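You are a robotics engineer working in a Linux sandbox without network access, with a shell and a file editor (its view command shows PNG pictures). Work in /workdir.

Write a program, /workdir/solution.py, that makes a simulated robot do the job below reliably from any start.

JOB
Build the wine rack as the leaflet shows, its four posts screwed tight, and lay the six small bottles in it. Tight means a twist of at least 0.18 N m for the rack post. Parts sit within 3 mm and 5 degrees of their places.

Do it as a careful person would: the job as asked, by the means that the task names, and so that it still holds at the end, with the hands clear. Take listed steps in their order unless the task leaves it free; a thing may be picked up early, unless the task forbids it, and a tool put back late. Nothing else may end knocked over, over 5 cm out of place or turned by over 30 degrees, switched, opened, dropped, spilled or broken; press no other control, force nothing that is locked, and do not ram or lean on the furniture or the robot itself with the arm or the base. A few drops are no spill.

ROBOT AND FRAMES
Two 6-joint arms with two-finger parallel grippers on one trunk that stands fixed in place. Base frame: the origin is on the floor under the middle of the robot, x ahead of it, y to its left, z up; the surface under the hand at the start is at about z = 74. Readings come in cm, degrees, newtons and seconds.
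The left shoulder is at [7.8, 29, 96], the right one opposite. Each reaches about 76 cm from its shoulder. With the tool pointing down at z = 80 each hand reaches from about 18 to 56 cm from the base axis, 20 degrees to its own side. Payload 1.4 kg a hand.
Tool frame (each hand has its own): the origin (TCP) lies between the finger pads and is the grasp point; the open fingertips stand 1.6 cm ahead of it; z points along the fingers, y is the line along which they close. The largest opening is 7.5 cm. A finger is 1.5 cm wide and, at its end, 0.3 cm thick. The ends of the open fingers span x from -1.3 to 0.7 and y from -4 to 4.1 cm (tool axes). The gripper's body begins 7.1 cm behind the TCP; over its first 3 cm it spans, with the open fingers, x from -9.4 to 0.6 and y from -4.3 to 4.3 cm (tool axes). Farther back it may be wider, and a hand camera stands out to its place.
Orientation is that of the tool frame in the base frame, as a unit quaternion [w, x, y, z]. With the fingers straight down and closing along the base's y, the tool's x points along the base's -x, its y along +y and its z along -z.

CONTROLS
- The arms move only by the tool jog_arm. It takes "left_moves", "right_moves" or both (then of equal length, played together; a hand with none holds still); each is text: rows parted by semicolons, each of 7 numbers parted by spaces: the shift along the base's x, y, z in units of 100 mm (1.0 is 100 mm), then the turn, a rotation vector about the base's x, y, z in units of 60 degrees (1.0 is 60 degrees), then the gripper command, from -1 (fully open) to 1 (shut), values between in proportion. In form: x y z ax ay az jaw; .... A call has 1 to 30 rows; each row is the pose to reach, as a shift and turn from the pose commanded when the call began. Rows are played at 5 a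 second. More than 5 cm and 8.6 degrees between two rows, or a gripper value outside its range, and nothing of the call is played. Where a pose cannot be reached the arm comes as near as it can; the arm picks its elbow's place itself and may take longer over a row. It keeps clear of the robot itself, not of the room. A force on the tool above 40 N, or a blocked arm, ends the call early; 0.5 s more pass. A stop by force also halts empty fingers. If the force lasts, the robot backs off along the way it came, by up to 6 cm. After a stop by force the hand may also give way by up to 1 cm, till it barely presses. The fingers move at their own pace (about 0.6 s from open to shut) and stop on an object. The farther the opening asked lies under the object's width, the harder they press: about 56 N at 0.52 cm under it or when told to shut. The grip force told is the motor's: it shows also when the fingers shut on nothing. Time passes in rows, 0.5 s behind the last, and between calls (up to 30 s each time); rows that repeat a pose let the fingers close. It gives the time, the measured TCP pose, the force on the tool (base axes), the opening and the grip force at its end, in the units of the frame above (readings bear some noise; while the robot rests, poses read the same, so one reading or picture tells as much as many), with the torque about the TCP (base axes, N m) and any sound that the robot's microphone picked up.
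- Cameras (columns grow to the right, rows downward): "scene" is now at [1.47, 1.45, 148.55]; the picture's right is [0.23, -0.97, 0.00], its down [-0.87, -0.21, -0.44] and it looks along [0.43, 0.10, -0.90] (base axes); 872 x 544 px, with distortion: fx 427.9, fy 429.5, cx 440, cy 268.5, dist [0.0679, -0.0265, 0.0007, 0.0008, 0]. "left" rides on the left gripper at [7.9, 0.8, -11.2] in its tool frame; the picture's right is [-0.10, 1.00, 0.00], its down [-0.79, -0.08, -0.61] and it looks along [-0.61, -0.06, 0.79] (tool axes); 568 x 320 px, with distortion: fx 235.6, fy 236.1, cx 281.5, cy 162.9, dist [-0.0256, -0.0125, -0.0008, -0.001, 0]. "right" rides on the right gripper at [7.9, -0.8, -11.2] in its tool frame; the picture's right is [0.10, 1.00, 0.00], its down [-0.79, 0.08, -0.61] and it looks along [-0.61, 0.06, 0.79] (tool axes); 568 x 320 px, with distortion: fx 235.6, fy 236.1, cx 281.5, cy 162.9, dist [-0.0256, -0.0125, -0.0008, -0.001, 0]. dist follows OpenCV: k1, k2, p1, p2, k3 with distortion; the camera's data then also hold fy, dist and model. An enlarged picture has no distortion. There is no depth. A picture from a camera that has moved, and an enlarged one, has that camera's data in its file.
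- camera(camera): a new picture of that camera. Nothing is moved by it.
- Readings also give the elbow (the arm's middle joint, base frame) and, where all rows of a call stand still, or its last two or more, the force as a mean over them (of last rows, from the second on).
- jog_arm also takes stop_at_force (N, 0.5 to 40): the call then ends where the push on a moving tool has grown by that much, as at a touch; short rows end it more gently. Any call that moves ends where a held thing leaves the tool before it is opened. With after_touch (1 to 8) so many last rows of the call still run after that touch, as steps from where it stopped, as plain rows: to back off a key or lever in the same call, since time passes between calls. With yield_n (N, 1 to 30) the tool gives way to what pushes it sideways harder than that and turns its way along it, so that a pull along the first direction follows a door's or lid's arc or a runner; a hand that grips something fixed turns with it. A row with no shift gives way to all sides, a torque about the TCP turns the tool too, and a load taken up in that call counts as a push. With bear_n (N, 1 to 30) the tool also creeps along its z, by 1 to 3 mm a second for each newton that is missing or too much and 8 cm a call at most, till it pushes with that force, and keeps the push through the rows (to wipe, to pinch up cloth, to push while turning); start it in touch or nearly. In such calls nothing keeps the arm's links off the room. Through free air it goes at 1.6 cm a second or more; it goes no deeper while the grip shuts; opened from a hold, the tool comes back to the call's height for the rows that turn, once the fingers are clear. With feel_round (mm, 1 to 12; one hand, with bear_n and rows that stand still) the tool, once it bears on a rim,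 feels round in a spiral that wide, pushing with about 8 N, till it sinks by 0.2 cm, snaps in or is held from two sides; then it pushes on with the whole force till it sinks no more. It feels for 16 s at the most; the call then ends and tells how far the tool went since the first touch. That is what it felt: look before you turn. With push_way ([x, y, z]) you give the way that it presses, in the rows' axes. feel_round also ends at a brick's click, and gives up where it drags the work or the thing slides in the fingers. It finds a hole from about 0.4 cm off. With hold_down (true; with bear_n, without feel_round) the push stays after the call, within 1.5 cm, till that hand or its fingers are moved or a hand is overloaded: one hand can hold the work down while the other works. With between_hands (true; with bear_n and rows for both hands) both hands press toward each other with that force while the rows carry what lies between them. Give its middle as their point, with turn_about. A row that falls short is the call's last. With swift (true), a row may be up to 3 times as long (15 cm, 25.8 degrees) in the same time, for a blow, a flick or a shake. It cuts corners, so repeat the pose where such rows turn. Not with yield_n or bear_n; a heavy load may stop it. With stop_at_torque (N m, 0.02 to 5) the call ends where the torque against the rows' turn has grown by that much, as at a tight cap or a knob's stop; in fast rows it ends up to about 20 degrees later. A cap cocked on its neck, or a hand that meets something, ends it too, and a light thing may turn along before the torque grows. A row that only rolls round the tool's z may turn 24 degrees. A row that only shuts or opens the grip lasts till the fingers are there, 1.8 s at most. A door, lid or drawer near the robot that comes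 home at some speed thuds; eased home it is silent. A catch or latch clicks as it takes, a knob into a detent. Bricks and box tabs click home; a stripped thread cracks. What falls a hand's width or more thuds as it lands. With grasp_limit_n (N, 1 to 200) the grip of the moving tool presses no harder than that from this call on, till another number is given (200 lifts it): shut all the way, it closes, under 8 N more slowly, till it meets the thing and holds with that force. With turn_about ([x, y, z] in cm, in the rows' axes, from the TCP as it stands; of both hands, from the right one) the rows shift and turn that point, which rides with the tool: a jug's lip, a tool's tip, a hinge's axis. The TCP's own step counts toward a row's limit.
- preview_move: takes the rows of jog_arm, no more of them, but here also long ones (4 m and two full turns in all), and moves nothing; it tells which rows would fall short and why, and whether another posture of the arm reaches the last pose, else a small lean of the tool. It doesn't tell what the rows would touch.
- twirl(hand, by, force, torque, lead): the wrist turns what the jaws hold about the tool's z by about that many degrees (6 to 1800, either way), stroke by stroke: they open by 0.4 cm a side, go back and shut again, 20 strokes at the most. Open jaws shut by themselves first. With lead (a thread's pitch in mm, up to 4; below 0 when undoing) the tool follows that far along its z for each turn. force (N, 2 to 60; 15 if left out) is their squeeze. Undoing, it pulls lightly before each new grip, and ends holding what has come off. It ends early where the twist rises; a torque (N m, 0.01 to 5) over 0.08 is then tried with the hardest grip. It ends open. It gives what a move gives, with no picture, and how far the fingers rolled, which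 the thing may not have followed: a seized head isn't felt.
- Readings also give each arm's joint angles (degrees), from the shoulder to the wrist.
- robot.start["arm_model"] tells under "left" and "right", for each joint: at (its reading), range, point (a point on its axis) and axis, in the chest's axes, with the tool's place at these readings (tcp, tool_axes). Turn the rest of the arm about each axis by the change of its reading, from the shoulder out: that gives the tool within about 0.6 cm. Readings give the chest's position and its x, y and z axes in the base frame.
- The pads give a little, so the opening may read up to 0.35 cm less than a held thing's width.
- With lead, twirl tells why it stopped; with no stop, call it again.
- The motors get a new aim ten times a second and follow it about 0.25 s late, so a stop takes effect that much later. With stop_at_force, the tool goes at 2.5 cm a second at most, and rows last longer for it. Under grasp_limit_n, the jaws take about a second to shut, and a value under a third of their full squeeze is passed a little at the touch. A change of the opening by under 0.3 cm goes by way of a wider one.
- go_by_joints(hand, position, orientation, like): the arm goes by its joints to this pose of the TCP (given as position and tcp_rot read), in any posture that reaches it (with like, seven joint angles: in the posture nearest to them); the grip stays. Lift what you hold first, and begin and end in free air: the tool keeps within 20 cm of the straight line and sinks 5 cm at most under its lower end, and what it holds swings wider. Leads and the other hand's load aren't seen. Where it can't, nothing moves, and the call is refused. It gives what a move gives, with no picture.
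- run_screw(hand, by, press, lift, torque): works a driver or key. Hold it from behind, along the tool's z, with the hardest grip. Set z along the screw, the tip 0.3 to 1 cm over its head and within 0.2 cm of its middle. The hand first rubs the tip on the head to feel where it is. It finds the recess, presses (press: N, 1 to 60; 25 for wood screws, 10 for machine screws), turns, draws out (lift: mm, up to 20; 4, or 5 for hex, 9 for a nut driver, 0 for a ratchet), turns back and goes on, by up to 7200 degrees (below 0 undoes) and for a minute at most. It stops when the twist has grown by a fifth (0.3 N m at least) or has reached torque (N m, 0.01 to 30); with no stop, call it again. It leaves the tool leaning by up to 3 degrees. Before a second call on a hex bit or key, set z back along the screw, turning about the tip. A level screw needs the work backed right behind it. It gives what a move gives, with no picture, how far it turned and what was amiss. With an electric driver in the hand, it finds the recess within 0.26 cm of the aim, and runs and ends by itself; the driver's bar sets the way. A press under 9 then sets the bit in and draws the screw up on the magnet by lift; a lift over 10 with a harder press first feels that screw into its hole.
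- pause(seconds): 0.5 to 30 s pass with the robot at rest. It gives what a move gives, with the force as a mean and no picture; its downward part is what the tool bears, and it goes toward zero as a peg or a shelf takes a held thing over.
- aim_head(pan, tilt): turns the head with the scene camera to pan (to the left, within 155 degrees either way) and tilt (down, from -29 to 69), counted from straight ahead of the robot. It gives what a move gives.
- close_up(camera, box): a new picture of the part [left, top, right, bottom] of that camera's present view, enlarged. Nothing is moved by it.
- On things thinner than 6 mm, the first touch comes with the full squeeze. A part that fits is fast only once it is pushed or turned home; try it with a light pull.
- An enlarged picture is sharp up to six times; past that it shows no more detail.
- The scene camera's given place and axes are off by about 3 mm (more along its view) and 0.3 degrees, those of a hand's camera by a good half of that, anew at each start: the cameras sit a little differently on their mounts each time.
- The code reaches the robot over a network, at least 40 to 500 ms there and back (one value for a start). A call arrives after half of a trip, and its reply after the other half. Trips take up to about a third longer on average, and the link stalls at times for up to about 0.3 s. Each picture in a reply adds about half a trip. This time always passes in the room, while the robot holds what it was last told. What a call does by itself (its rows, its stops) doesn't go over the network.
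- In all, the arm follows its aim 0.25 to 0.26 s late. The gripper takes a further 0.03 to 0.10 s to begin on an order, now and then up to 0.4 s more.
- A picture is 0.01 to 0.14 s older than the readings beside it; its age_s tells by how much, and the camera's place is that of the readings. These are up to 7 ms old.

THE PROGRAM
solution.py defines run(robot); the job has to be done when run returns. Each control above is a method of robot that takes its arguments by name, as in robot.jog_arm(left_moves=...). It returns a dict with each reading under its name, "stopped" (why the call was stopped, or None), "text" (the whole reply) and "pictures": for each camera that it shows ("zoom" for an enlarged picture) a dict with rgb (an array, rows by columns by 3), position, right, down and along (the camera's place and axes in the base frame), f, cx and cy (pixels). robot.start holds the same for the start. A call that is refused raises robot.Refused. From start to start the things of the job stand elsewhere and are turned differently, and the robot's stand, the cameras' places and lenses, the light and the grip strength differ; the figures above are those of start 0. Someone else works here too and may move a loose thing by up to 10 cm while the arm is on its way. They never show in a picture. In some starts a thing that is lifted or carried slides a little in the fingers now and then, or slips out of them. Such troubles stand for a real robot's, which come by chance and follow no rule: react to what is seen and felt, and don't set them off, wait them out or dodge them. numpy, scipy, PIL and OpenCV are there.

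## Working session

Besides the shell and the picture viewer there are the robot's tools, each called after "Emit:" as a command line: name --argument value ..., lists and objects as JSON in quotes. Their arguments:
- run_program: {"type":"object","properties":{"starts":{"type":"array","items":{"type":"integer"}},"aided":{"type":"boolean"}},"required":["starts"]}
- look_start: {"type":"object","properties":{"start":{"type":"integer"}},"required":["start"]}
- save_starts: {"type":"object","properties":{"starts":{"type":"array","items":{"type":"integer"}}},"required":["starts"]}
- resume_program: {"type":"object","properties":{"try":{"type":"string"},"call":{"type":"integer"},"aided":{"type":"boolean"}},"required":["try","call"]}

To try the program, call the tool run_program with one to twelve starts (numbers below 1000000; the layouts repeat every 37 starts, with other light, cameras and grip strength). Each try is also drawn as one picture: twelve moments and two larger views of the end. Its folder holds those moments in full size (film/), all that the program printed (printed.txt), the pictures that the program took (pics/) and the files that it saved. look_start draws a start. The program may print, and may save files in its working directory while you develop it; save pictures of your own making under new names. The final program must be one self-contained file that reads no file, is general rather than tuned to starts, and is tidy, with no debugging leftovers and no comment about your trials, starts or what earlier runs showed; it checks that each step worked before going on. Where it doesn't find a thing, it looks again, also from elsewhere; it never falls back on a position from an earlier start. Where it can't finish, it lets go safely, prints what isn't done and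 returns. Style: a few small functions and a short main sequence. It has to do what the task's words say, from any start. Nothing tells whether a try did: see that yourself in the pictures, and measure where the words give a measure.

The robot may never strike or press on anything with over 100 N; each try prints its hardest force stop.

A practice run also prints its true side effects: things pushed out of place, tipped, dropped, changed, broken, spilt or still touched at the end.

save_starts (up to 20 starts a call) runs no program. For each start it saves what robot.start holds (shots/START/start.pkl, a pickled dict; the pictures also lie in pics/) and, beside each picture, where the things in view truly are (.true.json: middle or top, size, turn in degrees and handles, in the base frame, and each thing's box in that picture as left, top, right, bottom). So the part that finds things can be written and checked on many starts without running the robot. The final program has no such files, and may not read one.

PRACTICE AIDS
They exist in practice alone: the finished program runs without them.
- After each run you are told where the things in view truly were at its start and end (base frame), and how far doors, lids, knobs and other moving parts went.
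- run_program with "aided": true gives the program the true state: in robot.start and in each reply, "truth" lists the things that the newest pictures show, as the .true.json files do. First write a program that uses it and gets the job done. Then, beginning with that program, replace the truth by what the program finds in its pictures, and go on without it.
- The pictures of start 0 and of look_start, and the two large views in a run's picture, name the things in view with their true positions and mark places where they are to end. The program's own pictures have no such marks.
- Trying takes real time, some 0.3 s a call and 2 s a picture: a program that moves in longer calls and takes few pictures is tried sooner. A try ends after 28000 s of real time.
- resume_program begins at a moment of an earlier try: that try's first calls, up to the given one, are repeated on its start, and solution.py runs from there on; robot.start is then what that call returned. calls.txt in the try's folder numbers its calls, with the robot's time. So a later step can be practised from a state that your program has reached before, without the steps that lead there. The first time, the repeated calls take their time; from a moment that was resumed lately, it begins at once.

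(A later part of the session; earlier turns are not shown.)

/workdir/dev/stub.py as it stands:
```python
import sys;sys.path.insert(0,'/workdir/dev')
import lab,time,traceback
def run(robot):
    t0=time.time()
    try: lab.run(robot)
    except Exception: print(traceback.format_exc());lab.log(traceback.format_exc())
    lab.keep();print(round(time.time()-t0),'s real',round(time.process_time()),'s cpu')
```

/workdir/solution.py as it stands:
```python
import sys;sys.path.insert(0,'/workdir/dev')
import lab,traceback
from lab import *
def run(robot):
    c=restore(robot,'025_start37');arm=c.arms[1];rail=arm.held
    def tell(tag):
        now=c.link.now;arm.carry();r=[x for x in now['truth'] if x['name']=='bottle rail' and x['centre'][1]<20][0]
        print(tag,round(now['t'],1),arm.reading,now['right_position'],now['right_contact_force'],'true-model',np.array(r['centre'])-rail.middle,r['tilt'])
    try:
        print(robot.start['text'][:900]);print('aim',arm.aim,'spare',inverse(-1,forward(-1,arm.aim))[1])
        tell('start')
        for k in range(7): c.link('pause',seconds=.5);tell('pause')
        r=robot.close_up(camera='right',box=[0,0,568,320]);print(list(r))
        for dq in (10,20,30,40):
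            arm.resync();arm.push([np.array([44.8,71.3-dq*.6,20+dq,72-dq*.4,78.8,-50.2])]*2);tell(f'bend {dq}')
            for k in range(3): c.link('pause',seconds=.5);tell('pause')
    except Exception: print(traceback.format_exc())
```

```bash
cd /workdir && ls -la . src dev | head -100 && cat dev/build.sh && wc -l src/*
```

```text
.:
total 36
drwxr-xr-x  8 agent agent 4096 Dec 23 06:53 .
drwxr-xr-x 22 root  root  4096 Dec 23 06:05 ..
drwxr-xr-x  6 agent agent 4096 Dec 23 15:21 dev
drwxr-xr-x  2 agent agent 4096 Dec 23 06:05 pics
drwxr-xr-x 85 agent agent 4096 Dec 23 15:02 runs
drwxr-xr-x 38 agent agent 4096 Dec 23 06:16 shots
-rw-r--r--  1 agent agent 1000 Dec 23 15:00 solution.py
drwxr-xr-x  2 agent agent 4096 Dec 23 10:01 src
drwxr-xr-x  3 agent agent 4096 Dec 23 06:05 start0

dev:
total 13964
drwxr-xr-x 6 agent agent    4096 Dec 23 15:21 .
drwxr-xr-x 8 agent agent    4096 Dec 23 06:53 ..
drwxr-xr-x 2 agent agent    4096 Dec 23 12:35 __pycache__
-rwxr-xr-x 1 agent agent     918 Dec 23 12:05 bot.sh
-rwxr-xr-x 1 agent agent     214 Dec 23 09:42 build.sh
drwxr-xr-x 2 agent agent    4096 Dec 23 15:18 d
-rw-r--r-- 1 agent agent   12181 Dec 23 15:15 e1.py
-rw-r--r-- 1 agent agent    1494 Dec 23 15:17 e2.py
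-rw-r--r-- 1 agent agent    1378 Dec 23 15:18 e3.py
-rw-r--r-- 1 agent agent     198 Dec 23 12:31 ed.py
-rw-r--r-- 1 agent agent     908 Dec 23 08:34 ev.py
-rw-r--r-- 1 agent agent    3486 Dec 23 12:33 hooks.py
-rw-r--r-- 1 agent agent    2791 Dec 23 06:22 kin.py
-rw-r--r-- 1 agent agent    1105 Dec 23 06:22 kin0.py
-rw-r--r-- 1 agent agent    5862 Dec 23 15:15 lab.py
-rw-r--r-- 1 agent agent  228961 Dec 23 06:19 lay0.png
-rw-r--r-- 1 agent agent  229151 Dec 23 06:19 lay1.png
-rw-r--r-- 1 agent agent  227131 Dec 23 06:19 lay2.png
-rw-r--r-- 1 agent agent    2088 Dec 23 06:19 layouts.py
-rwxr-xr-x 1 agent agent     283 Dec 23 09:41 lg.sh
-rw-r--r-- 1 agent agent       5 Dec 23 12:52 limit.txt
-rw-r--r-- 1 agent agent   18054 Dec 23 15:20 log.txt
-rw-r--r-- 1 agent agent  320878 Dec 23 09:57 looks.pkl
-rw-r--r-- 1 agent agent 2948406 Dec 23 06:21 m0.png
-rw-r--r-- 1 agent agent 3671674 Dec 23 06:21 m1.png
-rw-r--r-- 1 agent agent    1820 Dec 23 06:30 meas.py
-rw-r--r-- 1 agent agent    1148 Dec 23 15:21 o1.txt
-rw-r--r-- 1 agent agent    1845 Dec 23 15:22 o2.txt
-rw-r--r-- 1 agent agent     743 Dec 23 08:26 show.py
drwxr-xr-x 2 agent agent    4096 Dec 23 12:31 src_022
drwxr-xr-x 2 agent agent    4096 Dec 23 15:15 src_025
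-rw-r--r-- 1 agent agent     302 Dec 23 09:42 stub.py
-rwxr-xr-x 1 agent agent     709 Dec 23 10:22 sum.sh
-rw-r--r-- 1 agent agent     495 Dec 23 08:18 sv.py
-rw-r--r-- 1 agent agent 2610336 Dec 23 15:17 t.png
-rw-r--r-- 1 agent agent  450093 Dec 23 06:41 t1.png
-rw-r--r-- 1 agent agent    1301 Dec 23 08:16 t1.py
-rw-r--r-- 1 agent agent     608 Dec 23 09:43 t10.py
-rw-r--r-- 1 agent agent     897 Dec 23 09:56 t11.py
-rw-r--r-- 1 agent agent    1418 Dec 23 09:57 t12.py
-rw-r--r-- 1 agent agent    2473 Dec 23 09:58 t13.py
-rw-r--r-- 1 agent agent    1375 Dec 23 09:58 t14.py
-rw-r--r-- 1 agent agent     618 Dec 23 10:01 t15.py
-rw-r--r-- 1 agent agent     896 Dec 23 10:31 t16.py
-rw-r--r-- 1 agent agent    1315 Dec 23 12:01 t17.py
-rw-r--r-- 1 agent agent    1467 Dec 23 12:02 t18.py
-rw-r--r-- 1 agent agent     491 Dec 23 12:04 t19.py
-rw-r--r-- 1 agent agent 2677430 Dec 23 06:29 t2.png
-rw-r--r-- 1 agent agent     810 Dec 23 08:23 t2.py
-rw-r--r-- 1 agent agent     631 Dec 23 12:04 t20.py
-rw-r--r-- 1 agent agent     653 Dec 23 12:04 t21.py
-rw-r--r-- 1 agent agent     946 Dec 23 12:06 t22.py
-rw-r--r-- 1 agent agent    1031 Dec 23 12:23 t23.py
-rw-r--r-- 1 agent agent    1980 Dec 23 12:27 t24.py
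-rw-r--r-- 1 agent agent     585 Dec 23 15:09 t25.py
-rw-r--r-- 1 agent agent     905 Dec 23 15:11 t26.py
-rw-r--r-- 1 agent agent    1208 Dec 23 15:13 t27.py
-rw-r--r-- 1 agent agent     723 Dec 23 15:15 t28.py
-rw-r--r-- 1 agent agent     729 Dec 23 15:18 t29.py
-rw-r--r-- 1 agent agent  628290 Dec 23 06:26 t3.png
-rw-r--r-- 1 agent agent     841 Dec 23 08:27 t3.py
-rw-r--r-- 1 agent agent     385 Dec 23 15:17 t30.py
-rw-r--r-- 1 agent agent    1195 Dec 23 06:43 t4.py
-rw-r--r-- 1 agent agent    1416 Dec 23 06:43 t5.py
-rw-r--r-- 1 agent agent    1809 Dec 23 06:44 t6.py
-rw-r--r-- 1 agent agent     963 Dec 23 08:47 t7.py
-rw-r--r-- 1 agent agent    1670 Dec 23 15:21 t8.py
-rw-r--r-- 1 agent agent     796 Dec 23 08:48 t9.py
-rw-r--r-- 1 agent agent   10832 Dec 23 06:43 vis.py
-rw-r--r-- 1 agent agent    2733 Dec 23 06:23 xl.py

src:
total 112
drwxr-xr-x 2 agent agent  4096 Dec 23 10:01 .
drwxr-xr-x 8 agent agent  4096 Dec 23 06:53 ..
-rw-r--r-- 1 agent agent  4766 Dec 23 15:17 a_geometry.py
-rw-r--r-- 1 agent agent 10624 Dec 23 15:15 b_shapes.py
-rw-r--r-- 1 agent agent 11454 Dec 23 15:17 c_vision.py
-rw-r--r-- 1 agent agent  8145 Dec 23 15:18 d_find.py
-rw-r--r-- 1 agent agent 11964 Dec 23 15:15 e_arm.py
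-rw-r--r-- 1 agent agent 11481 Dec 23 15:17 f_cell.py
-rw-r--r-- 1 agent agent 11366 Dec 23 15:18 g_plan.py
-rw-r--r-- 1 agent agent 14563 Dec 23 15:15 h_handle.py
-rw-r--r-- 1 agent agent  4293 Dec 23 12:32 i_base.py
-rw-r--r-- 1 agent agent  4093 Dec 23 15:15 j_job.py
#!/bin/bash
# build.sh final -> self-contained solution.py ; build.sh dev -> logging stub
cd /workdir
if [ "$1" = dev ]; then cp dev/stub.py solution.py; else cat src/[a-z]_*.py > solution.py; fi
wc -l solution.py
  129 src/a_geometry.py
  210 src/b_shapes.py
  215 src/c_vision.py
  161 src/d_find.py
  262 src/e_arm.py
  255 src/f_cell.py
  199 src/g_plan.py
  332 src/h_handle.py
   87 src/i_base.py
  112 src/j_job.py
 1962 total
```

```bash
cd /workdir && cat src/a_geometry.py src/b_shapes.py src/c_vision.py
```

```text
"""Builds the wine rack and lays the six bottles in it. Lengths are in cm, angles in degrees."""
import contextlib
import copy
import functools
import itertools
from typing import NamedTuple

import cv2
import numpy as np
from scipy import ndimage
from scipy.spatial.transform import Rotation

inv, norm = np.linalg.inv, np.linalg.norm
RNG = np.random.default_rng(0)
TABLE, TABLE_HALF, TRUNK_TOP, TRUNK_FRONT = 74.0, 60.5, 86.2, 16.5
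UP = np.array([0.0, 0.0, 1.0])
TWIST_UNITS = np.array([1, 1, 1, *np.radians([1, 1, 1])])


class Trouble(Exception):
    """A step did not work as planned."""


# ---------------------------------------------------------------- poses (4 x 4, or stacks of them)

def unit(v):
    return v / np.maximum(norm(v, axis=-1, keepdims=True), 1e-12)


def shift(x=0.0, y=0.0, z=0.0):
    p = np.stack(np.broadcast_arrays(x, y, z), -1)
    T = np.tile(np.eye(4), p.shape[:-1] + (1, 1))
    T[..., :3, 3] = p
    return T


def turn(axis, degrees):
    a = np.radians(degrees)
    i, j = {'x': (1, 2), 'y': (2, 0), 'z': (0, 1)}[axis]
    T = np.tile(np.eye(4), np.shape(a) + (1, 1))
    T[..., i, i] = T[..., j, j] = np.cos(a)
    T[..., j, i], T[..., i, j] = np.sin(a), -np.sin(a)
    return T


def apply(T, P):
    """Any array of points under one pose, or a list of points under each of many poses."""
    if T.ndim == 2:
        return (P.reshape(-1, 3) @ T[:3, :3].T + T[:3, 3]).reshape(P.shape)
    return np.swapaxes((T[..., :3, :].reshape(-1, 4) @ np.c_[P, np.ones(len(P))].T).reshape(*T.shape[:-2], 3, len(P)), -1, -2)


def twist(x, centre):
    """The motion that shifts centre by x[:3] and turns about it by the rotation vector x[3:] (radians)."""
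    T = shift(*(centre + x[..., :3]).T)
    T[..., :3, :3] = Rotation.from_rotvec(x[..., 3:]).as_matrix()
    return T @ shift(*-centre)


def between(A, B):
    """The twist about A's origin that takes pose A to pose B."""
    R = B[..., :3, :3] @ np.swapaxes(A[..., :3, :3], -1, -2)
    return np.concatenate([B[..., :3, 3] - A[..., :3, 3], Rotation.from_matrix(R).as_rotvec()], -1)


def apart(A, B):
    d = between(A, B)
    return norm(d[..., :3], axis=-1), np.degrees(norm(d[..., 3:], axis=-1))


def straight(A, B, step=1.0, angle=3.0):
    """Poses from A (left out) to B."""
    cm, deg = apart(A, B)
    n = int(max(cm / step, deg / angle)) + 1
    return twist(np.outer(np.arange(1, n + 1) / n, between(A, B)), A[:3, 3]) @ A


def heading(v):
    return np.degrees(np.arctan2(v[..., 1], v[..., 0]))


def spread(cm, deg):
    """Covariance of a twist from its standard deviations."""
    return np.diag((np.r_[np.broadcast_to(cm, 3), np.broadcast_to(deg, 3)] * TWIST_UNITS) ** 2)


# ---------------------------------------------------------------- the arms' kinematics

SIDE = {'left': 1, 'right': -1}
# The elbow could straighten farther, but a stretched arm sways and sags.
LOWEST = np.array([-148, -88, 37, -88, 2, -118.0])
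HIGHEST = np.array([173, 118, 175, 88, 178, 118.0])
UPPER_ARM, FOREARM, WRIST, TOOL = 26.4, (24.5, 0, 6), 7.4, np.array([4.4, 0, 16.63])


def links(side, q):
    """Frames of shoulder, elbow, forearm's end, wrist and tool."""
    q = np.moveaxis(q, -1, 0)
    shoulder = shift(6, 30 * side, 96) @ turn('z', -side * q[0]) @ shift(2) @ turn('y', q[1])
    elbow = shoulder @ shift(z=UPPER_ARM) @ turn('y', q[2] - 90)
    knuckle = elbow @ shift(*FOREARM) @ turn('y', q[3])
    wrist = knuckle @ shift(WRIST)
    tool = wrist @ turn('z', side * (q[4] - 90)) @ turn('x', -side * q[5]) @ turn('y', 90) @ shift(*TOOL)
    return shoulder, elbow, knuckle, wrist, tool


def forward(side, q):
    return links(side, q)[-1]


def inverse(side, T):
    """Joint angles for tool poses; toward a pose that is too far the arm is stretched."""
    w = T[..., :3, 3] - T[..., :3, :3] @ TOOL - [6, 30 * side, 96]
    M = turn('z', -heading(w)) @ T @ turn('y', -90)
    pitch = np.arctan2(-M[..., 2, 0], M[..., 0, 0])
    r = np.hypot(w[..., 0], w[..., 1]) - WRIST * np.cos(pitch) - 2
    z = w[..., 2] + WRIST * np.sin(pitch)
    d, fore = np.hypot(r, z), norm(FOREARM)
    bend = np.arccos(np.clip((d * d - UPPER_ARM ** 2 - fore ** 2) / (2 * UPPER_ARM * fore), -1, 1))
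    q2 = np.arctan2(r, z) - np.arctan2(fore * np.sin(bend), UPPER_ARM + fore * np.cos(bend))
    q3 = bend + np.arctan2(FOREARM[2], FOREARM[0])
    return np.degrees(np.stack([-side * np.radians(heading(w)), q2, q3, pitch - q2 - q3 + np.pi / 2,
                                side * np.arcsin(np.clip(M[..., 1, 0], -1, 1)) + np.pi / 2,
                                side * np.arctan2(M[..., 1, 2], M[..., 1, 1])], -1))


def jacobian(side, q):
    """Twist of the tool for one degree of each joint."""
    return between(forward(side, q), forward(side, q + 0.01 * np.eye(6))).T * 100


# ---------------------------------------------------------------- shapes: distance, edges and balls that fill them

def along(corners, step):
    """Points and their directions along a polyline."""
    points, ways = [], []
    corners = np.array(corners, float)
    for a, b in zip(corners[:-1], corners[1:]):
        n = max(1, round(norm(b - a) / step))
        points += [a + (b - a) * (k + 0.5) / n for k in range(n)]
        ways += [unit(b - a)] * n
    return np.array(points), np.array(ways)


def ring(centre, radius, n):
    a = (np.arange(n) + 0.5) * 2 * np.pi / n
    return np.c_[np.cos(a), np.sin(a), 0 * a] * radius + centre, np.c_[-np.sin(a), np.cos(a), 0 * a]


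def joined(lines):
    return tuple(map(np.vstack, zip(*lines)))


class Section:
    """Signed distance from a plane outline."""
    CELL, PAD = 0.04, 9

    def __init__(self, outline):
        outline = np.array(outline, float)
        self.low = outline.min(0) - self.PAD
        inside = np.zeros(((outline.max(0) + self.PAD - self.low) / self.CELL).astype(int)[::-1], np.uint8)
        cv2.fillPoly(inside, [np.round((outline - self.low) / self.CELL).astype(np.int32)], 1)
        self.table = (ndimage.distance_transform_edt(1 - inside) - ndimage.distance_transform_edt(inside) + 0.5).astype(np.float32) * self.CELL

    def __call__(self, a, b):
        i = np.clip(((b - self.low[1]) / self.CELL + 0.5).astype(int), 0, self.table.shape[0] - 1)
        j = np.clip(((a - self.low[0]) / self.CELL + 0.5).astype(int), 0, self.table.shape[1] - 1)
        return self.table[i, j]


class Bar:
    """A bar along x with a hole at each end; top is the outline of its upper side for x >= 0."""

    def __init__(self, top, width, hole):
        top = [(-x, z) for x, z in top[::-1] if x > 0] + list(top)
        outline = np.array([(top[0][0], 0)] + top + [(top[-1][0], 0)], float)
        self.half, self.section = width / 2, Section(outline)
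        lines = [along([(x, y, z) for x, z in [*outline, outline[0]]], 0.5) for y in (-self.half, self.half)]
        for a, b, c in zip(np.roll(outline, 1, 0), outline, np.roll(outline, -1, 0)):
            if unit(b - a) @ unit(c - b) < 0.8:
                lines.append(along([(b[0], -self.half, b[1]), (b[0], self.half, b[1])], 0.35))
        self.lines = joined(lines + [ring((x, 0, z), 0.465, 16) for x in (-hole, hole) for z in (top[0][1], 0)])

    def dist(self, P):
        a, b = self.section(P[..., 0], P[..., 2]), np.abs(P[..., 1]) - self.half
        return np.where((a > 0) & (b > 0), np.hypot(a, b), np.maximum(a, b))

    def edges(self, eye):
        return self.lines


class Lathe:
    """A turned shape about z; side and rims are (radius, height)."""

    def __init__(self, side, rims, step, at=(0, 0, 0)):
        self.at, self.section = np.array(at, float), Section([(-r, z) for r, z in side[::-1]] + side)
        points, ways = along(side, step)
        self.side = np.c_[points, ways][ways[:, 1] > 0.3]
        self.rims = joined([ring((0, 0, z), r, max(10, int(6.3 * r / step))) for r, z in rims])

    def dist(self, P):
        P = P - self.at
        return self.section(np.hypot(P[..., 0], P[..., 1]), P[..., 2])

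    def edges(self, eye):
        eye = eye - self.at
        r, z, dr, dz = self.side.T
        c = (r + dr / dz * (eye[2] - z)) / (np.hypot(*eye[:2]) + 1e-9)
        seen = np.abs(c) < 0.97
        r, z, dr, dz = np.tile(self.side[seen].T, 2)
        a = np.arctan2(eye[1], eye[0]) + np.r_[np.arccos(c[seen]), -np.arccos(c[seen])]
        outline = np.c_[r * np.cos(a), r * np.sin(a), z], np.c_[dr * np.cos(a), dr * np.sin(a), dz]
        P, D = joined([outline, self.rims])
        return P + self.at, D


class Slab:
    """A box with rounded edges that stands on z = 0."""

    def __init__(self, size, radius):
        self.half, self.radius, self.mid = np.array(size) / 2 - radius, radius, UP * size[2] / 2
        x, y, z = self.half
        self.lines = joined([along([(x, y, h), (-x, y, h), (-x, -y, h), (x, -y, h), (x, y, h)], 0.7) for h in (-z, z)])
        self.out = np.sign(self.lines[0]) * np.isclose(np.abs(self.lines[0]), self.half)

    def dist(self, P):
        d = np.abs(P - self.mid) - self.half
        return norm(np.maximum(d, 0), axis=-1) + np.minimum(d.max(-1), 0) - self.radius

    def edges(self, eye):
        P, D = self.lines[0] + self.mid, self.lines[1]
        n = unit(np.cross(D, eye - P))
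        n *= np.sign((n * self.out).sum(1))[:, None]
        seen = (n * self.out >= 0).all(1)
        return (P + self.radius * n)[seen], D[seen]


class Kind:
    """What all things of one sort share.

    balls: rows of x, y, z and radius that fill it. paint: for each colour, points that show it.
    rests: the poses in which it may be found on a level surface. count: how many there are."""

    def __init__(self, name, size, shapes, balls=(), paint=None, rests=(np.eye(4),), count=1):
        self.name, self.size, self.shapes, self.balls = name, np.array(size, float), shapes, np.array(balls, float)
        self.paint, self.rests, self.count = paint, rests, count
        self.round = isinstance(shapes[0], Lathe)
        self.middle = UP * size[2] / 2
        self.ends = grid(0, 0, (0, 0.8 * size[2])) if self.round else grid((1.5 - size[0] / 2, size[0] / 2 - 1.5), 0, 0)
        self.symmetries = turn('z', np.arange(0, 360, 15 if self.round else 180))


def grid(*axes):
    return np.array(list(itertools.product(*map(np.atleast_1d, axes))), float)


def toppled(axis, width, height):
    return shift(z=width / 2) @ turn(axis, -90) @ shift(z=-height / 2)


def rail_kind(name, colour, height, notch):
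    radius = np.hypot(notch, 4 - height)
    a = np.linspace(-1, 1, 9) * np.arcsin(notch / radius)
    arc = np.c_[radius * np.sin(a), 4 - radius * np.cos(a)]
    top = [*arc[4:], *(arc + [7.5, 0]), (11.5, height), (11.5, TAB), (15, TAB)]
    balls = np.r_[grid(np.linspace(-14.2, 14.2, 21), 0, 0.9, 1.1), grid(np.linspace(-10.6, 10.6, 15), 0, height - 1, 1.2)]
    return Kind(name, (30, 2, height), [Bar(top, 2, 13.5)], balls, {colour: grid(np.linspace(-12, 12, 9), 0, 1)},
                (np.eye(4), toppled('x', 2, height)), 2)


SLAB, TAB, POST_BODY, STUD_TOP, BOTTLE_AXIS, BOTTLE_SHIFT = 1.5, 1.6, 7.0, 4.2, 4.0, 9.52
STUDS = grid((-13.5, 13.5), (-5.5, 5.5), 0)
STUD_SHAPE = [(0.38, SLAB), (0.38, 2.7), (0.4, 2.7), (0.4, 3.9), (0.28, STUD_TOP)], [(0.28, STUD_TOP)], 0.3
STUD = Kind('stud', (0.8, 0.8, STUD_TOP), [Lathe(*STUD_SHAPE)], grid(0, 0, 3, 0.4))
BASE = Kind('base', (31, 15.6, STUD_TOP), [Slab((31, 15.6, SLAB), 0.2), *(Lathe(*STUD_SHAPE, at) for at in STUDS)],
            grid(np.linspace(-14.5, 14.5, 17), np.linspace(-6.8, 6.8, 9), 0.75, 1), {'slate': grid((-12, -4, 4, 12), (-5, 0, 5), SLAB)})
BOTTLE_RAIL, NECK_RAIL = rail_kind('bottle rail', 'oak', 2.8, 2.31), rail_kind('neck rail', 'walnut', 3.7, 1.32)
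TIE = Kind('cross tie', (14, 2.4, 1.2), [Bar([(7, 1.2)], 2.4, 5.5)], grid(np.linspace(-6.4, 6.4, 11), (-0.6, 0.6), 0.6, 0.7),
           {'walnut': grid((-4, -2, 0, 2, 4), 0, 0.7), 'wood': grid((-6, 0, 6), (-2.3, 2.3), 0.6)}, (np.eye(4), toppled('x', 2.4, 1.2)), 2)
POST = Kind('post', (2.6, 2.6, 10.1), [Lathe([(1.285, 0), (1.285, POST_BODY), (0.39, POST_BODY), (0.39, 9.6), (0.2, 10.1)],
                                             [(1.285, 0), (1.285, POST_BODY), (0.2, 10.1)], 0.4)],
            np.r_[grid(0, 0, np.linspace(1.1, 6, 5), 1.35), grid(0, 0, (7.8, 8.7, 9.6), 0.5)],
            {'steel': grid(0, 0, (9, 9.3, 9.6)), 'oak': grid(0, 0, (1, 2.5, 4, 5.5))}, (np.eye(4), toppled('y', 2.6, 10.1)), 4)
BOTTLE = Kind('bottle', (5, 5, 18.5), [Lathe([(2.5, 0), (2.5, 10.6), (2.3, 11.5), (1.7, 12.3), (1.22, 13), (1.22, 18.5)],
                                             [(2.5, 0.15), (1.22, 13), (1.22, 18.5)], 0.6)],
              [*grid(0, 0, np.linspace(2.4, 10, 6), 2.55), *grid(0, 0, np.linspace(13, 17.5, 4), 1.3),
               *np.c_[ring(UP * 0.9, 1.6, 8)[0], np.full(8, 0.9)]],
              {'glass': grid(0, 0, (1, 3, 5, 7, 9, 10.5)), 'red': grid(0, 0, (15, 16, 17, 18))}, (np.eye(4), toppled('y', 5, 18.5)), 6)
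BOARD = Kind('board', (34, 26, 0.8), [Slab((34, 26, 0.8), 0.15)], paint={'birch': grid((-12, -4, 4, 12), (-10, -3, 3, 10), 0.8)}, count=2)
LEAFLET = Kind('leaflet', (29.7, 42, 0.4), [Slab((29.7, 42, 0.4), 0.05)], grid(np.linspace(-12.5, 12.5, 8), np.linspace(-18, 18, 11), 0, 2.8),
               {'paper': grid((-13.4, -9.4, -4.4), (-19, -12, 0, 19), 0.4), 'oak': grid(-16.1, (-19, -8, 8, 19), 0.4)},
               [turn('y', -a) @ shift(14.85) for a in (62, 69)])
LOOSE = (BOTTLE, NECK_RAIL, BOTTLE_RAIL, TIE, POST)


class Thing:
    def __init__(self, kind, T):
        self.kind, self.T = kind, T

    @property
    def middle(self):
        return apply(self.T, self.kind.middle)

    @property
    def balls(self):
        return apply(self.T, self.kind.balls[:, :3]), self.kind.balls[:, 3]

    def dist(self, P, horizon=8.0):
        """Signed distance of points from the thing, at most horizon."""
        P = apply(inv(self.T), P)
        box = np.abs(P - self.kind.middle) - self.kind.size / 2
        near = np.maximum(np.maximum(box[..., 0], box[..., 1]), box[..., 2]) < horizon
        d = np.full(near.shape, horizon)
        if near.any():
            d[near] = np.minimum(np.min([shape.dist(P[near]) for shape in self.kind.shapes], 0), horizon)
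        return d

    def hides(self, P, eye, depth):
        """Which points it hides: their way to the eye passes through it, at least so deep."""
        P, eye = (apply(inv(self.T), points) for points in (P, eye))
        ways, far = unit(eye - P) + 1e-9, norm(eye - P, axis=1)
        walls = (self.kind.middle + np.multiply.outer([[-0.5], [0.5]], self.kind.size) - P) / ways
        enter, leave = walls.min(0).max(1).clip(0.25), np.minimum(walls.max(0).min(1), far)
        hidden = enter < leave
        if hidden.any():
            steps = enter[hidden, None] * (leave / enter)[hidden, None] ** np.linspace(0, 1, 20)
            rays = P[hidden, None] + ways[hidden, None] * steps[..., None]
            hidden[hidden] = np.min([shape.dist(rays) for shape in self.kind.shapes], (0, 2)) < -depth
        return hidden

    def edges(self, eye, others=()):
        """Points and directions of the edges that show from eye, in the thing's own frame."""
        P, D = joined([shape.edges(apply(inv(self.T), eye)) for shape in self.kind.shapes])
        W = apply(self.T, P)
        seen = ~self.hides(W, eye, 0.045)
        for other in others:
            if other is not self:
                seen[seen] = ~other.hides(W[seen], eye, 0.02)
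        return P[seen], D[seen]


# ---------------------------------------------------------------- pictures, and fitting the things' edges to them

DIRECTIONS = 12
# Bounds of brightness, redness and yellowness (logarithms), counted from the table's wood.
COLOURS = {'slate': [((-0.8, -0.2, -0.6), (0.35, 0.0, -0.22))],
           'walnut': [((-1.5, 0.02, -0.4), (0.25, 0.26, 0.12))],
           'oak': [((-1.1, -0.08, -0.07), (0.7, 0.07, 0.45))],
           'birch': [((0.05, -0.12, -0.25), (0.9, 0.0, 0.12))],
           'wood': [((-1.1, -0.12, -0.25), (0.9, 0.07, 0.45))],
           'red': [((-1.8, 0.22, -0.8), (0.4, 1.5, 0.1))],
           'steel': [((-1.2, -0.2, -0.6), (1.0, 0.0, -0.05))],
           'paper': [((0.0, -0.2, -0.5), (1.2, 0.0, -0.14))],
           'glass': [((-4, -1, -1), (-0.45, 0.02, 0.5)), ((-4, -1, -1), (1.2, 0.04, -0.12))]}


class Picture:
    """An undistorted picture. T is its camera's pose; hidden marks the pixels that show the robot."""

    def __init__(self, rgb, T, f, centre):
        self.rgb, self.T, self.f, self.centre = rgb, T, f, np.array(centre, float)
        self.size = np.array(rgb.shape[1::-1])
        self.lab = cv2.GaussianBlur(cv2.cvtColor(rgb.astype(np.float32) / 255, cv2.COLOR_RGB2Lab), (0, 0), 0.8)
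        self.hidden = np.pad(np.zeros(self.size[::-1] - 8, np.uint8), 4, constant_values=1)
        self.masks = {}

    @property
    def eye(self):
        return self.T[:3, 3]

    def pixels(self, P, T=np.eye(4)):
        C = apply(inv(self.T) @ T, P)
        return C[..., :2] / np.maximum(C[..., 2:], 0.05) * self.f + self.centre

    def places(self, u, z):
        """Where the rays of these pixels reach the height z."""
        rays = np.c_[(u - self.centre) / self.f, np.ones(len(u))] @ self.T[:3, :3].T
        return self.eye + rays * (z - self.eye[2]) / np.minimum(rays[:, 2:], -0.01)

    def cells(self, u):
        column, row = (np.clip(u[..., k] + 0.5, 0, self.size[k] - 1).astype(int) for k in (0, 1))
        return row * self.size[0] + column

    def shows(self, u):
        return self.hidden.take(self.cells(u)) == 0

    def hide_balls(self, centres, radii):
        depth = apply(inv(self.T), centres)[:, 2]
        ahead = depth > radii + 1
        for u, r in zip(self.pixels(centres[ahead]), self.f * radii[ahead] / depth[ahead]):
            cv2.circle(self.hidden, tuple(u.astype(int)), int(r) + 1, 1, -1)

    def hide(self, P):
        hull = cv2.convexHull(np.clip(self.pixels(P), -9999, 9999).astype(np.int32))
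        cv2.fillConvexPoly(self.hidden, hull, 1)
        cv2.polylines(self.hidden, [hull], True, 1, 6)

    def hide_trunk(self):
        if self.eye[2] > TRUNK_TOP + 7:
            a, b, c = np.array([TRUNK_TOP - self.eye[2], 0, self.eye[0] - TRUNK_FRONT - 0.5]) @ self.T[:3, :3]
            rows, columns = np.ogrid[:self.size[1], :self.size[0]]
            self.hidden[a * (columns - self.centre[0]) + b * (rows - self.centre[1]) + c * self.f > 0] = 1

    def project(self, T, P, D):
        """Those edge points of a thing at T that show: places, pixels and the edges' normals in the picture."""
        P, D = apply(T, P), D @ T[:3, :3].T
        u = self.pixels(P)
        ok = self.shows(u)
        way = unit(self.pixels(P[ok] + 0.01 * D[ok]) - u[ok])
        return P[ok], u[ok], way[:, ::-1] * [-1, 1]

    def pull(self, P, n):
        """How many pixels each point moves along its normal for a cm in x, y and z."""
        C = apply(inv(self.T), P)
        return np.c_[n, -(n * C[:, :2]).sum(1) / C[:, 2]] * self.f / C[:, 2:] @ self.T[:3, :3].T

    def sample(self, u):
        u = u.astype(np.float32)
        return cv2.remap(self.lab, u[..., 0], u[..., 1], cv2.INTER_LINEAR, borderMode=cv2.BORDER_REPLICATE)

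    def nearest_edge(self, u, n, reach):
        """Offset of the likeliest edge along each normal, and its weight (0: none)."""
        k = np.arange(-2 * int(2.5 * reach + 3), 2 * int(2.5 * reach + 3) + 1) / 2
        a, b, c = (self.sample(u[:, None] + n[:, None] * k[:, None] + aside * n[:, None, ::-1] * [1, -1]) for aside in (-1.2, 0, 1.2))
        mean = (a + b + c) / 3
        slope = norm(mean[:, 4:] - mean[:, :-4], axis=2) / 2 - 0.2 * norm(c - a, axis=2)[:, 2:-2]
        k, before, peak, after = k[3:-3], slope[:, :-2], slope[:, 1:-1], slope[:, 2:]
        merit = np.where((peak > before) & (peak >= after) & (peak > 0.8), np.minimum(peak, 5) * np.exp(-0.5 * (k / reach) ** 2), 0)
        best = np.arange(len(u)), merit.argmax(1)
        found = merit[best] > 0
        bend = np.minimum(before[best] - 2 * peak[best] + after[best], -1e-6)
        return (k[best[1]] + 0.25 * (before[best] - after[best]) / bend) * found, np.minimum(peak[best] / 3, 1) * found

    def edge_map(self):
        """Which pixels lie on edges, and the angle of each pixel's gradient."""
        gx, gy = (cv2.Sobel(self.lab, cv2.CV_32F, *k, scale=1 / 8) for k in ((1, 0), (0, 1)))
        a, b = (gx * gx - gy * gy).sum(2), 2 * (gx * gy).sum(2)
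        angle, strength = np.arctan2(b, a) / 2, 100 * np.hypot(a, b) ** 0.5
        edge = cv2.Canny((strength * np.cos(angle)).astype(np.int16), (strength * np.sin(angle)).astype(np.int16), 120, 220, L2gradient=True)
        return edge > 0, np.arctan2(cv2.blur(b, (3, 3)), cv2.blur(a, (3, 3))) / 2

    def distances(self):
        """For each direction, every pixel's distance (in quarters) from the nearest edge whose normal points that way."""
        edge, way = self.edge_map[0], self.edge_map[1] * (DIRECTIONS / np.pi)
        maps = np.empty((DIRECTIONS, *edge.shape), np.uint8)
        for k in range(DIRECTIONS):
            blank = np.ones(edge.shape, np.uint8)
            blank[edge] = np.abs((way[edge] - k + DIRECTIONS / 2) % DIRECTIONS - DIRECTIONS / 2) > 1.1
            maps[k] = 4 * np.minimum(cv2.distanceTransform(blank, cv2.DIST_L2, 3), 63)
        return maps

    def tones(self):
        tones = np.log(cv2.blur(self.rgb, (3, 3)) + np.float32(6)) @ np.float32([[1 / 3, 1, 0], [1 / 3, -1.42, 1], [1 / 3, 0.42, -1]])
        some = tones[::5, ::5]
        return tones - np.median(some[(some[..., 2] > 0.2) & (np.abs(some[..., 1] - 0.07) < 0.1) & (some[..., 0] > 3.7)], 0)

    def match(self, u, n, width):
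        """How well each row of pixels with normals n lies on the picture's edges, from 0 to 1."""
        cells, way = self.cells(u), np.round(heading(n) * (DIRECTIONS / 180)).astype(int) % DIRECTIONS
        worth = 1 / (1 + (np.arange(256) / (4 * width)) ** 2)
        return np.where(self.hidden.take(cells), 0.3, worth.take(self.distances.take(cells + way * self.hidden.size))).mean(-1)

    def painted(self, colour, u):
        """For each row of pixels, the share that has this colour; a hidden pixel counts half."""
        if colour not in self.masks:
            self.masks[colour] = np.any([cv2.inRange(self.tones, *bounds) for bounds in COLOURS[colour]], 0)
        cells = self.cells(u)
        return np.where(self.hidden.take(cells), 0.5, self.masks[colour].take(cells)).mean(-1)


def mosaic(tiles, low=(15, -88), high=(92, 88), scale=10):
    """Pictures from one place, joined into one that looks straight down and covers this part of the table."""
    def lens(p):
        return np.array([[p.f, 0, p.centre[0]], [0, p.f, p.centre[1]], [0, 0, 1]]) @ p.T[:3, :3].T

    eye, size = tiles[0].eye, (np.subtract(high, low) * scale)[::-1].tolist()
    view = Picture(np.zeros((9, 9, 3), np.uint8), shift(*eye) @ turn('z', -90) @ turn('x', 180), scale * (eye[2] - TABLE), (high - eye[:2])[::-1] * scale)
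    total, weights = np.zeros((*size[::-1], 3), np.float32), np.zeros(size[::-1], np.float32)
    for tile in tiles:
        H = lens(view) @ inv(lens(tile))
        weight = cv2.warpPerspective(cv2.distanceTransform(np.pad(np.ones(tile.size[::-1] - 4, np.uint8), 2), cv2.DIST_L2, 3), H, size)
        total += cv2.warpPerspective(tile.rgb, H, size, flags=cv2.INTER_CUBIC) * weight[..., None]
        weights += weight
    view = Picture(np.uint8(total / np.maximum(weights, 1e-3)[..., None]), view.T, view.f, view.centre)
    view.hidden[weights < 3] = 1
    view.hide_trunk()
    return view


def search(pictures, things, others, centre, cov, tries=2400):
    """The motion of the things, within cov, that best lays their edges on the pictures'."""
    views, scale = [], np.linalg.cholesky(cov).T
    for picture in pictures * bool(things):
        P, _, n = joined([picture.project(t.T, *t.edges(picture.eye, others)) for t in things])
        some = RNG.permutation(len(P))[:180]
        if len(P) >= 10:
            views.append((picture, P[some], n[some]))
    if not views:
        return np.eye(4)
    X = np.vstack([np.zeros(6), RNG.normal(size=(tries, 6))])
    for keep, width in ((40, 10), (40, 7), (20, 5), (20, 3.5), (10, 2.5), (10, 2)):
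        motions = twist(X @ scale, centre)
        match = np.average([p.match(p.pixels(P, motions), n, width) for p, P, n in views], 0, [len(P) for _, P, _ in views])
        best = X[np.argsort(0.002 * (X ** 2).sum(1) - match)[:keep]]
        more = tries // 3
        X = np.vstack([best, best[RNG.integers(keep, size=more)] + RNG.normal(size=(more, 6)) * RNG.uniform(0.2, 1, (more, 1)) * width / 35])
    return twist(best[0] @ scale, centre)


def adjust(pictures, things, others, groups, reaches=(4, 3, 2, 1.5, 1.2, 1.2)):
    """Moves groups (members, centre, cov) of cameras or things so that the things' edges meet the pictures'.

    Gives the groups' twists and their covariance."""
    prior = np.zeros((6 * len(groups),) * 2)
    for k, (_, _, cov) in enumerate(groups):
        prior[6 * k:6 * k + 6, 6 * k:6 * k + 6] = inv(cov)
    total, firmness = np.zeros(len(prior)), prior
    for count, reach in enumerate(reaches):
        if count % 3 == 0:
            edges = [(p, t, t.edges(p.eye, others)) for p in pictures for t in things]
        rows = []
        for p, t, lines in edges:
            P, u, n = p.project(t.T, *lines)
            if len(P):
                g = p.pull(P, n)
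                rows.append(np.column_stack([*p.nearest_edge(u, n, reach)] + [
                    ((t in members) - (p in members)) * np.c_[g, np.cross(P - centre, g)] for members, centre, _ in groups]))
        if not rows:
            break
        rows = np.vstack(rows)
        offset, weight, J, x = rows[:, 0], rows[:, 1], rows[:, 2:], np.zeros(len(prior))
        for width in (0.8, 0.8, 0.4, 0.4, 0.4, 0.4):
            w = weight / (1 + ((offset - J @ x) / (reach * width)) ** 2) ** 2
            firmness = J.T @ (J * w[:, None]) + prior
            x = np.linalg.solve(firmness, J.T @ (w * offset) - prior @ total)
        total += x
        for k, (members, centre, _) in enumerate(groups):
            for member in members:
                member.T = twist(x[6 * k:6 * k + 6], centre) @ member.T
    return total, inv(firmness)


def support(pictures, things, others):
    """The share of the things' edge points that lie on edges of the pictures, and how many of them show."""
    hits = []
    for picture, thing in itertools.product(pictures, things):
        P, u, n = picture.project(thing.T, *thing.edges(picture.eye, others))
        if len(P):
            offset, weight = picture.nearest_edge(u, n, 1.5)
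            hits.extend((weight > 0) & (np.abs(offset) < np.maximum(1.2, 0.05 * norm(picture.pull(P, n), axis=1))))
    return np.count_nonzero(hits) / max(1, len(hits)), len(hits)
```

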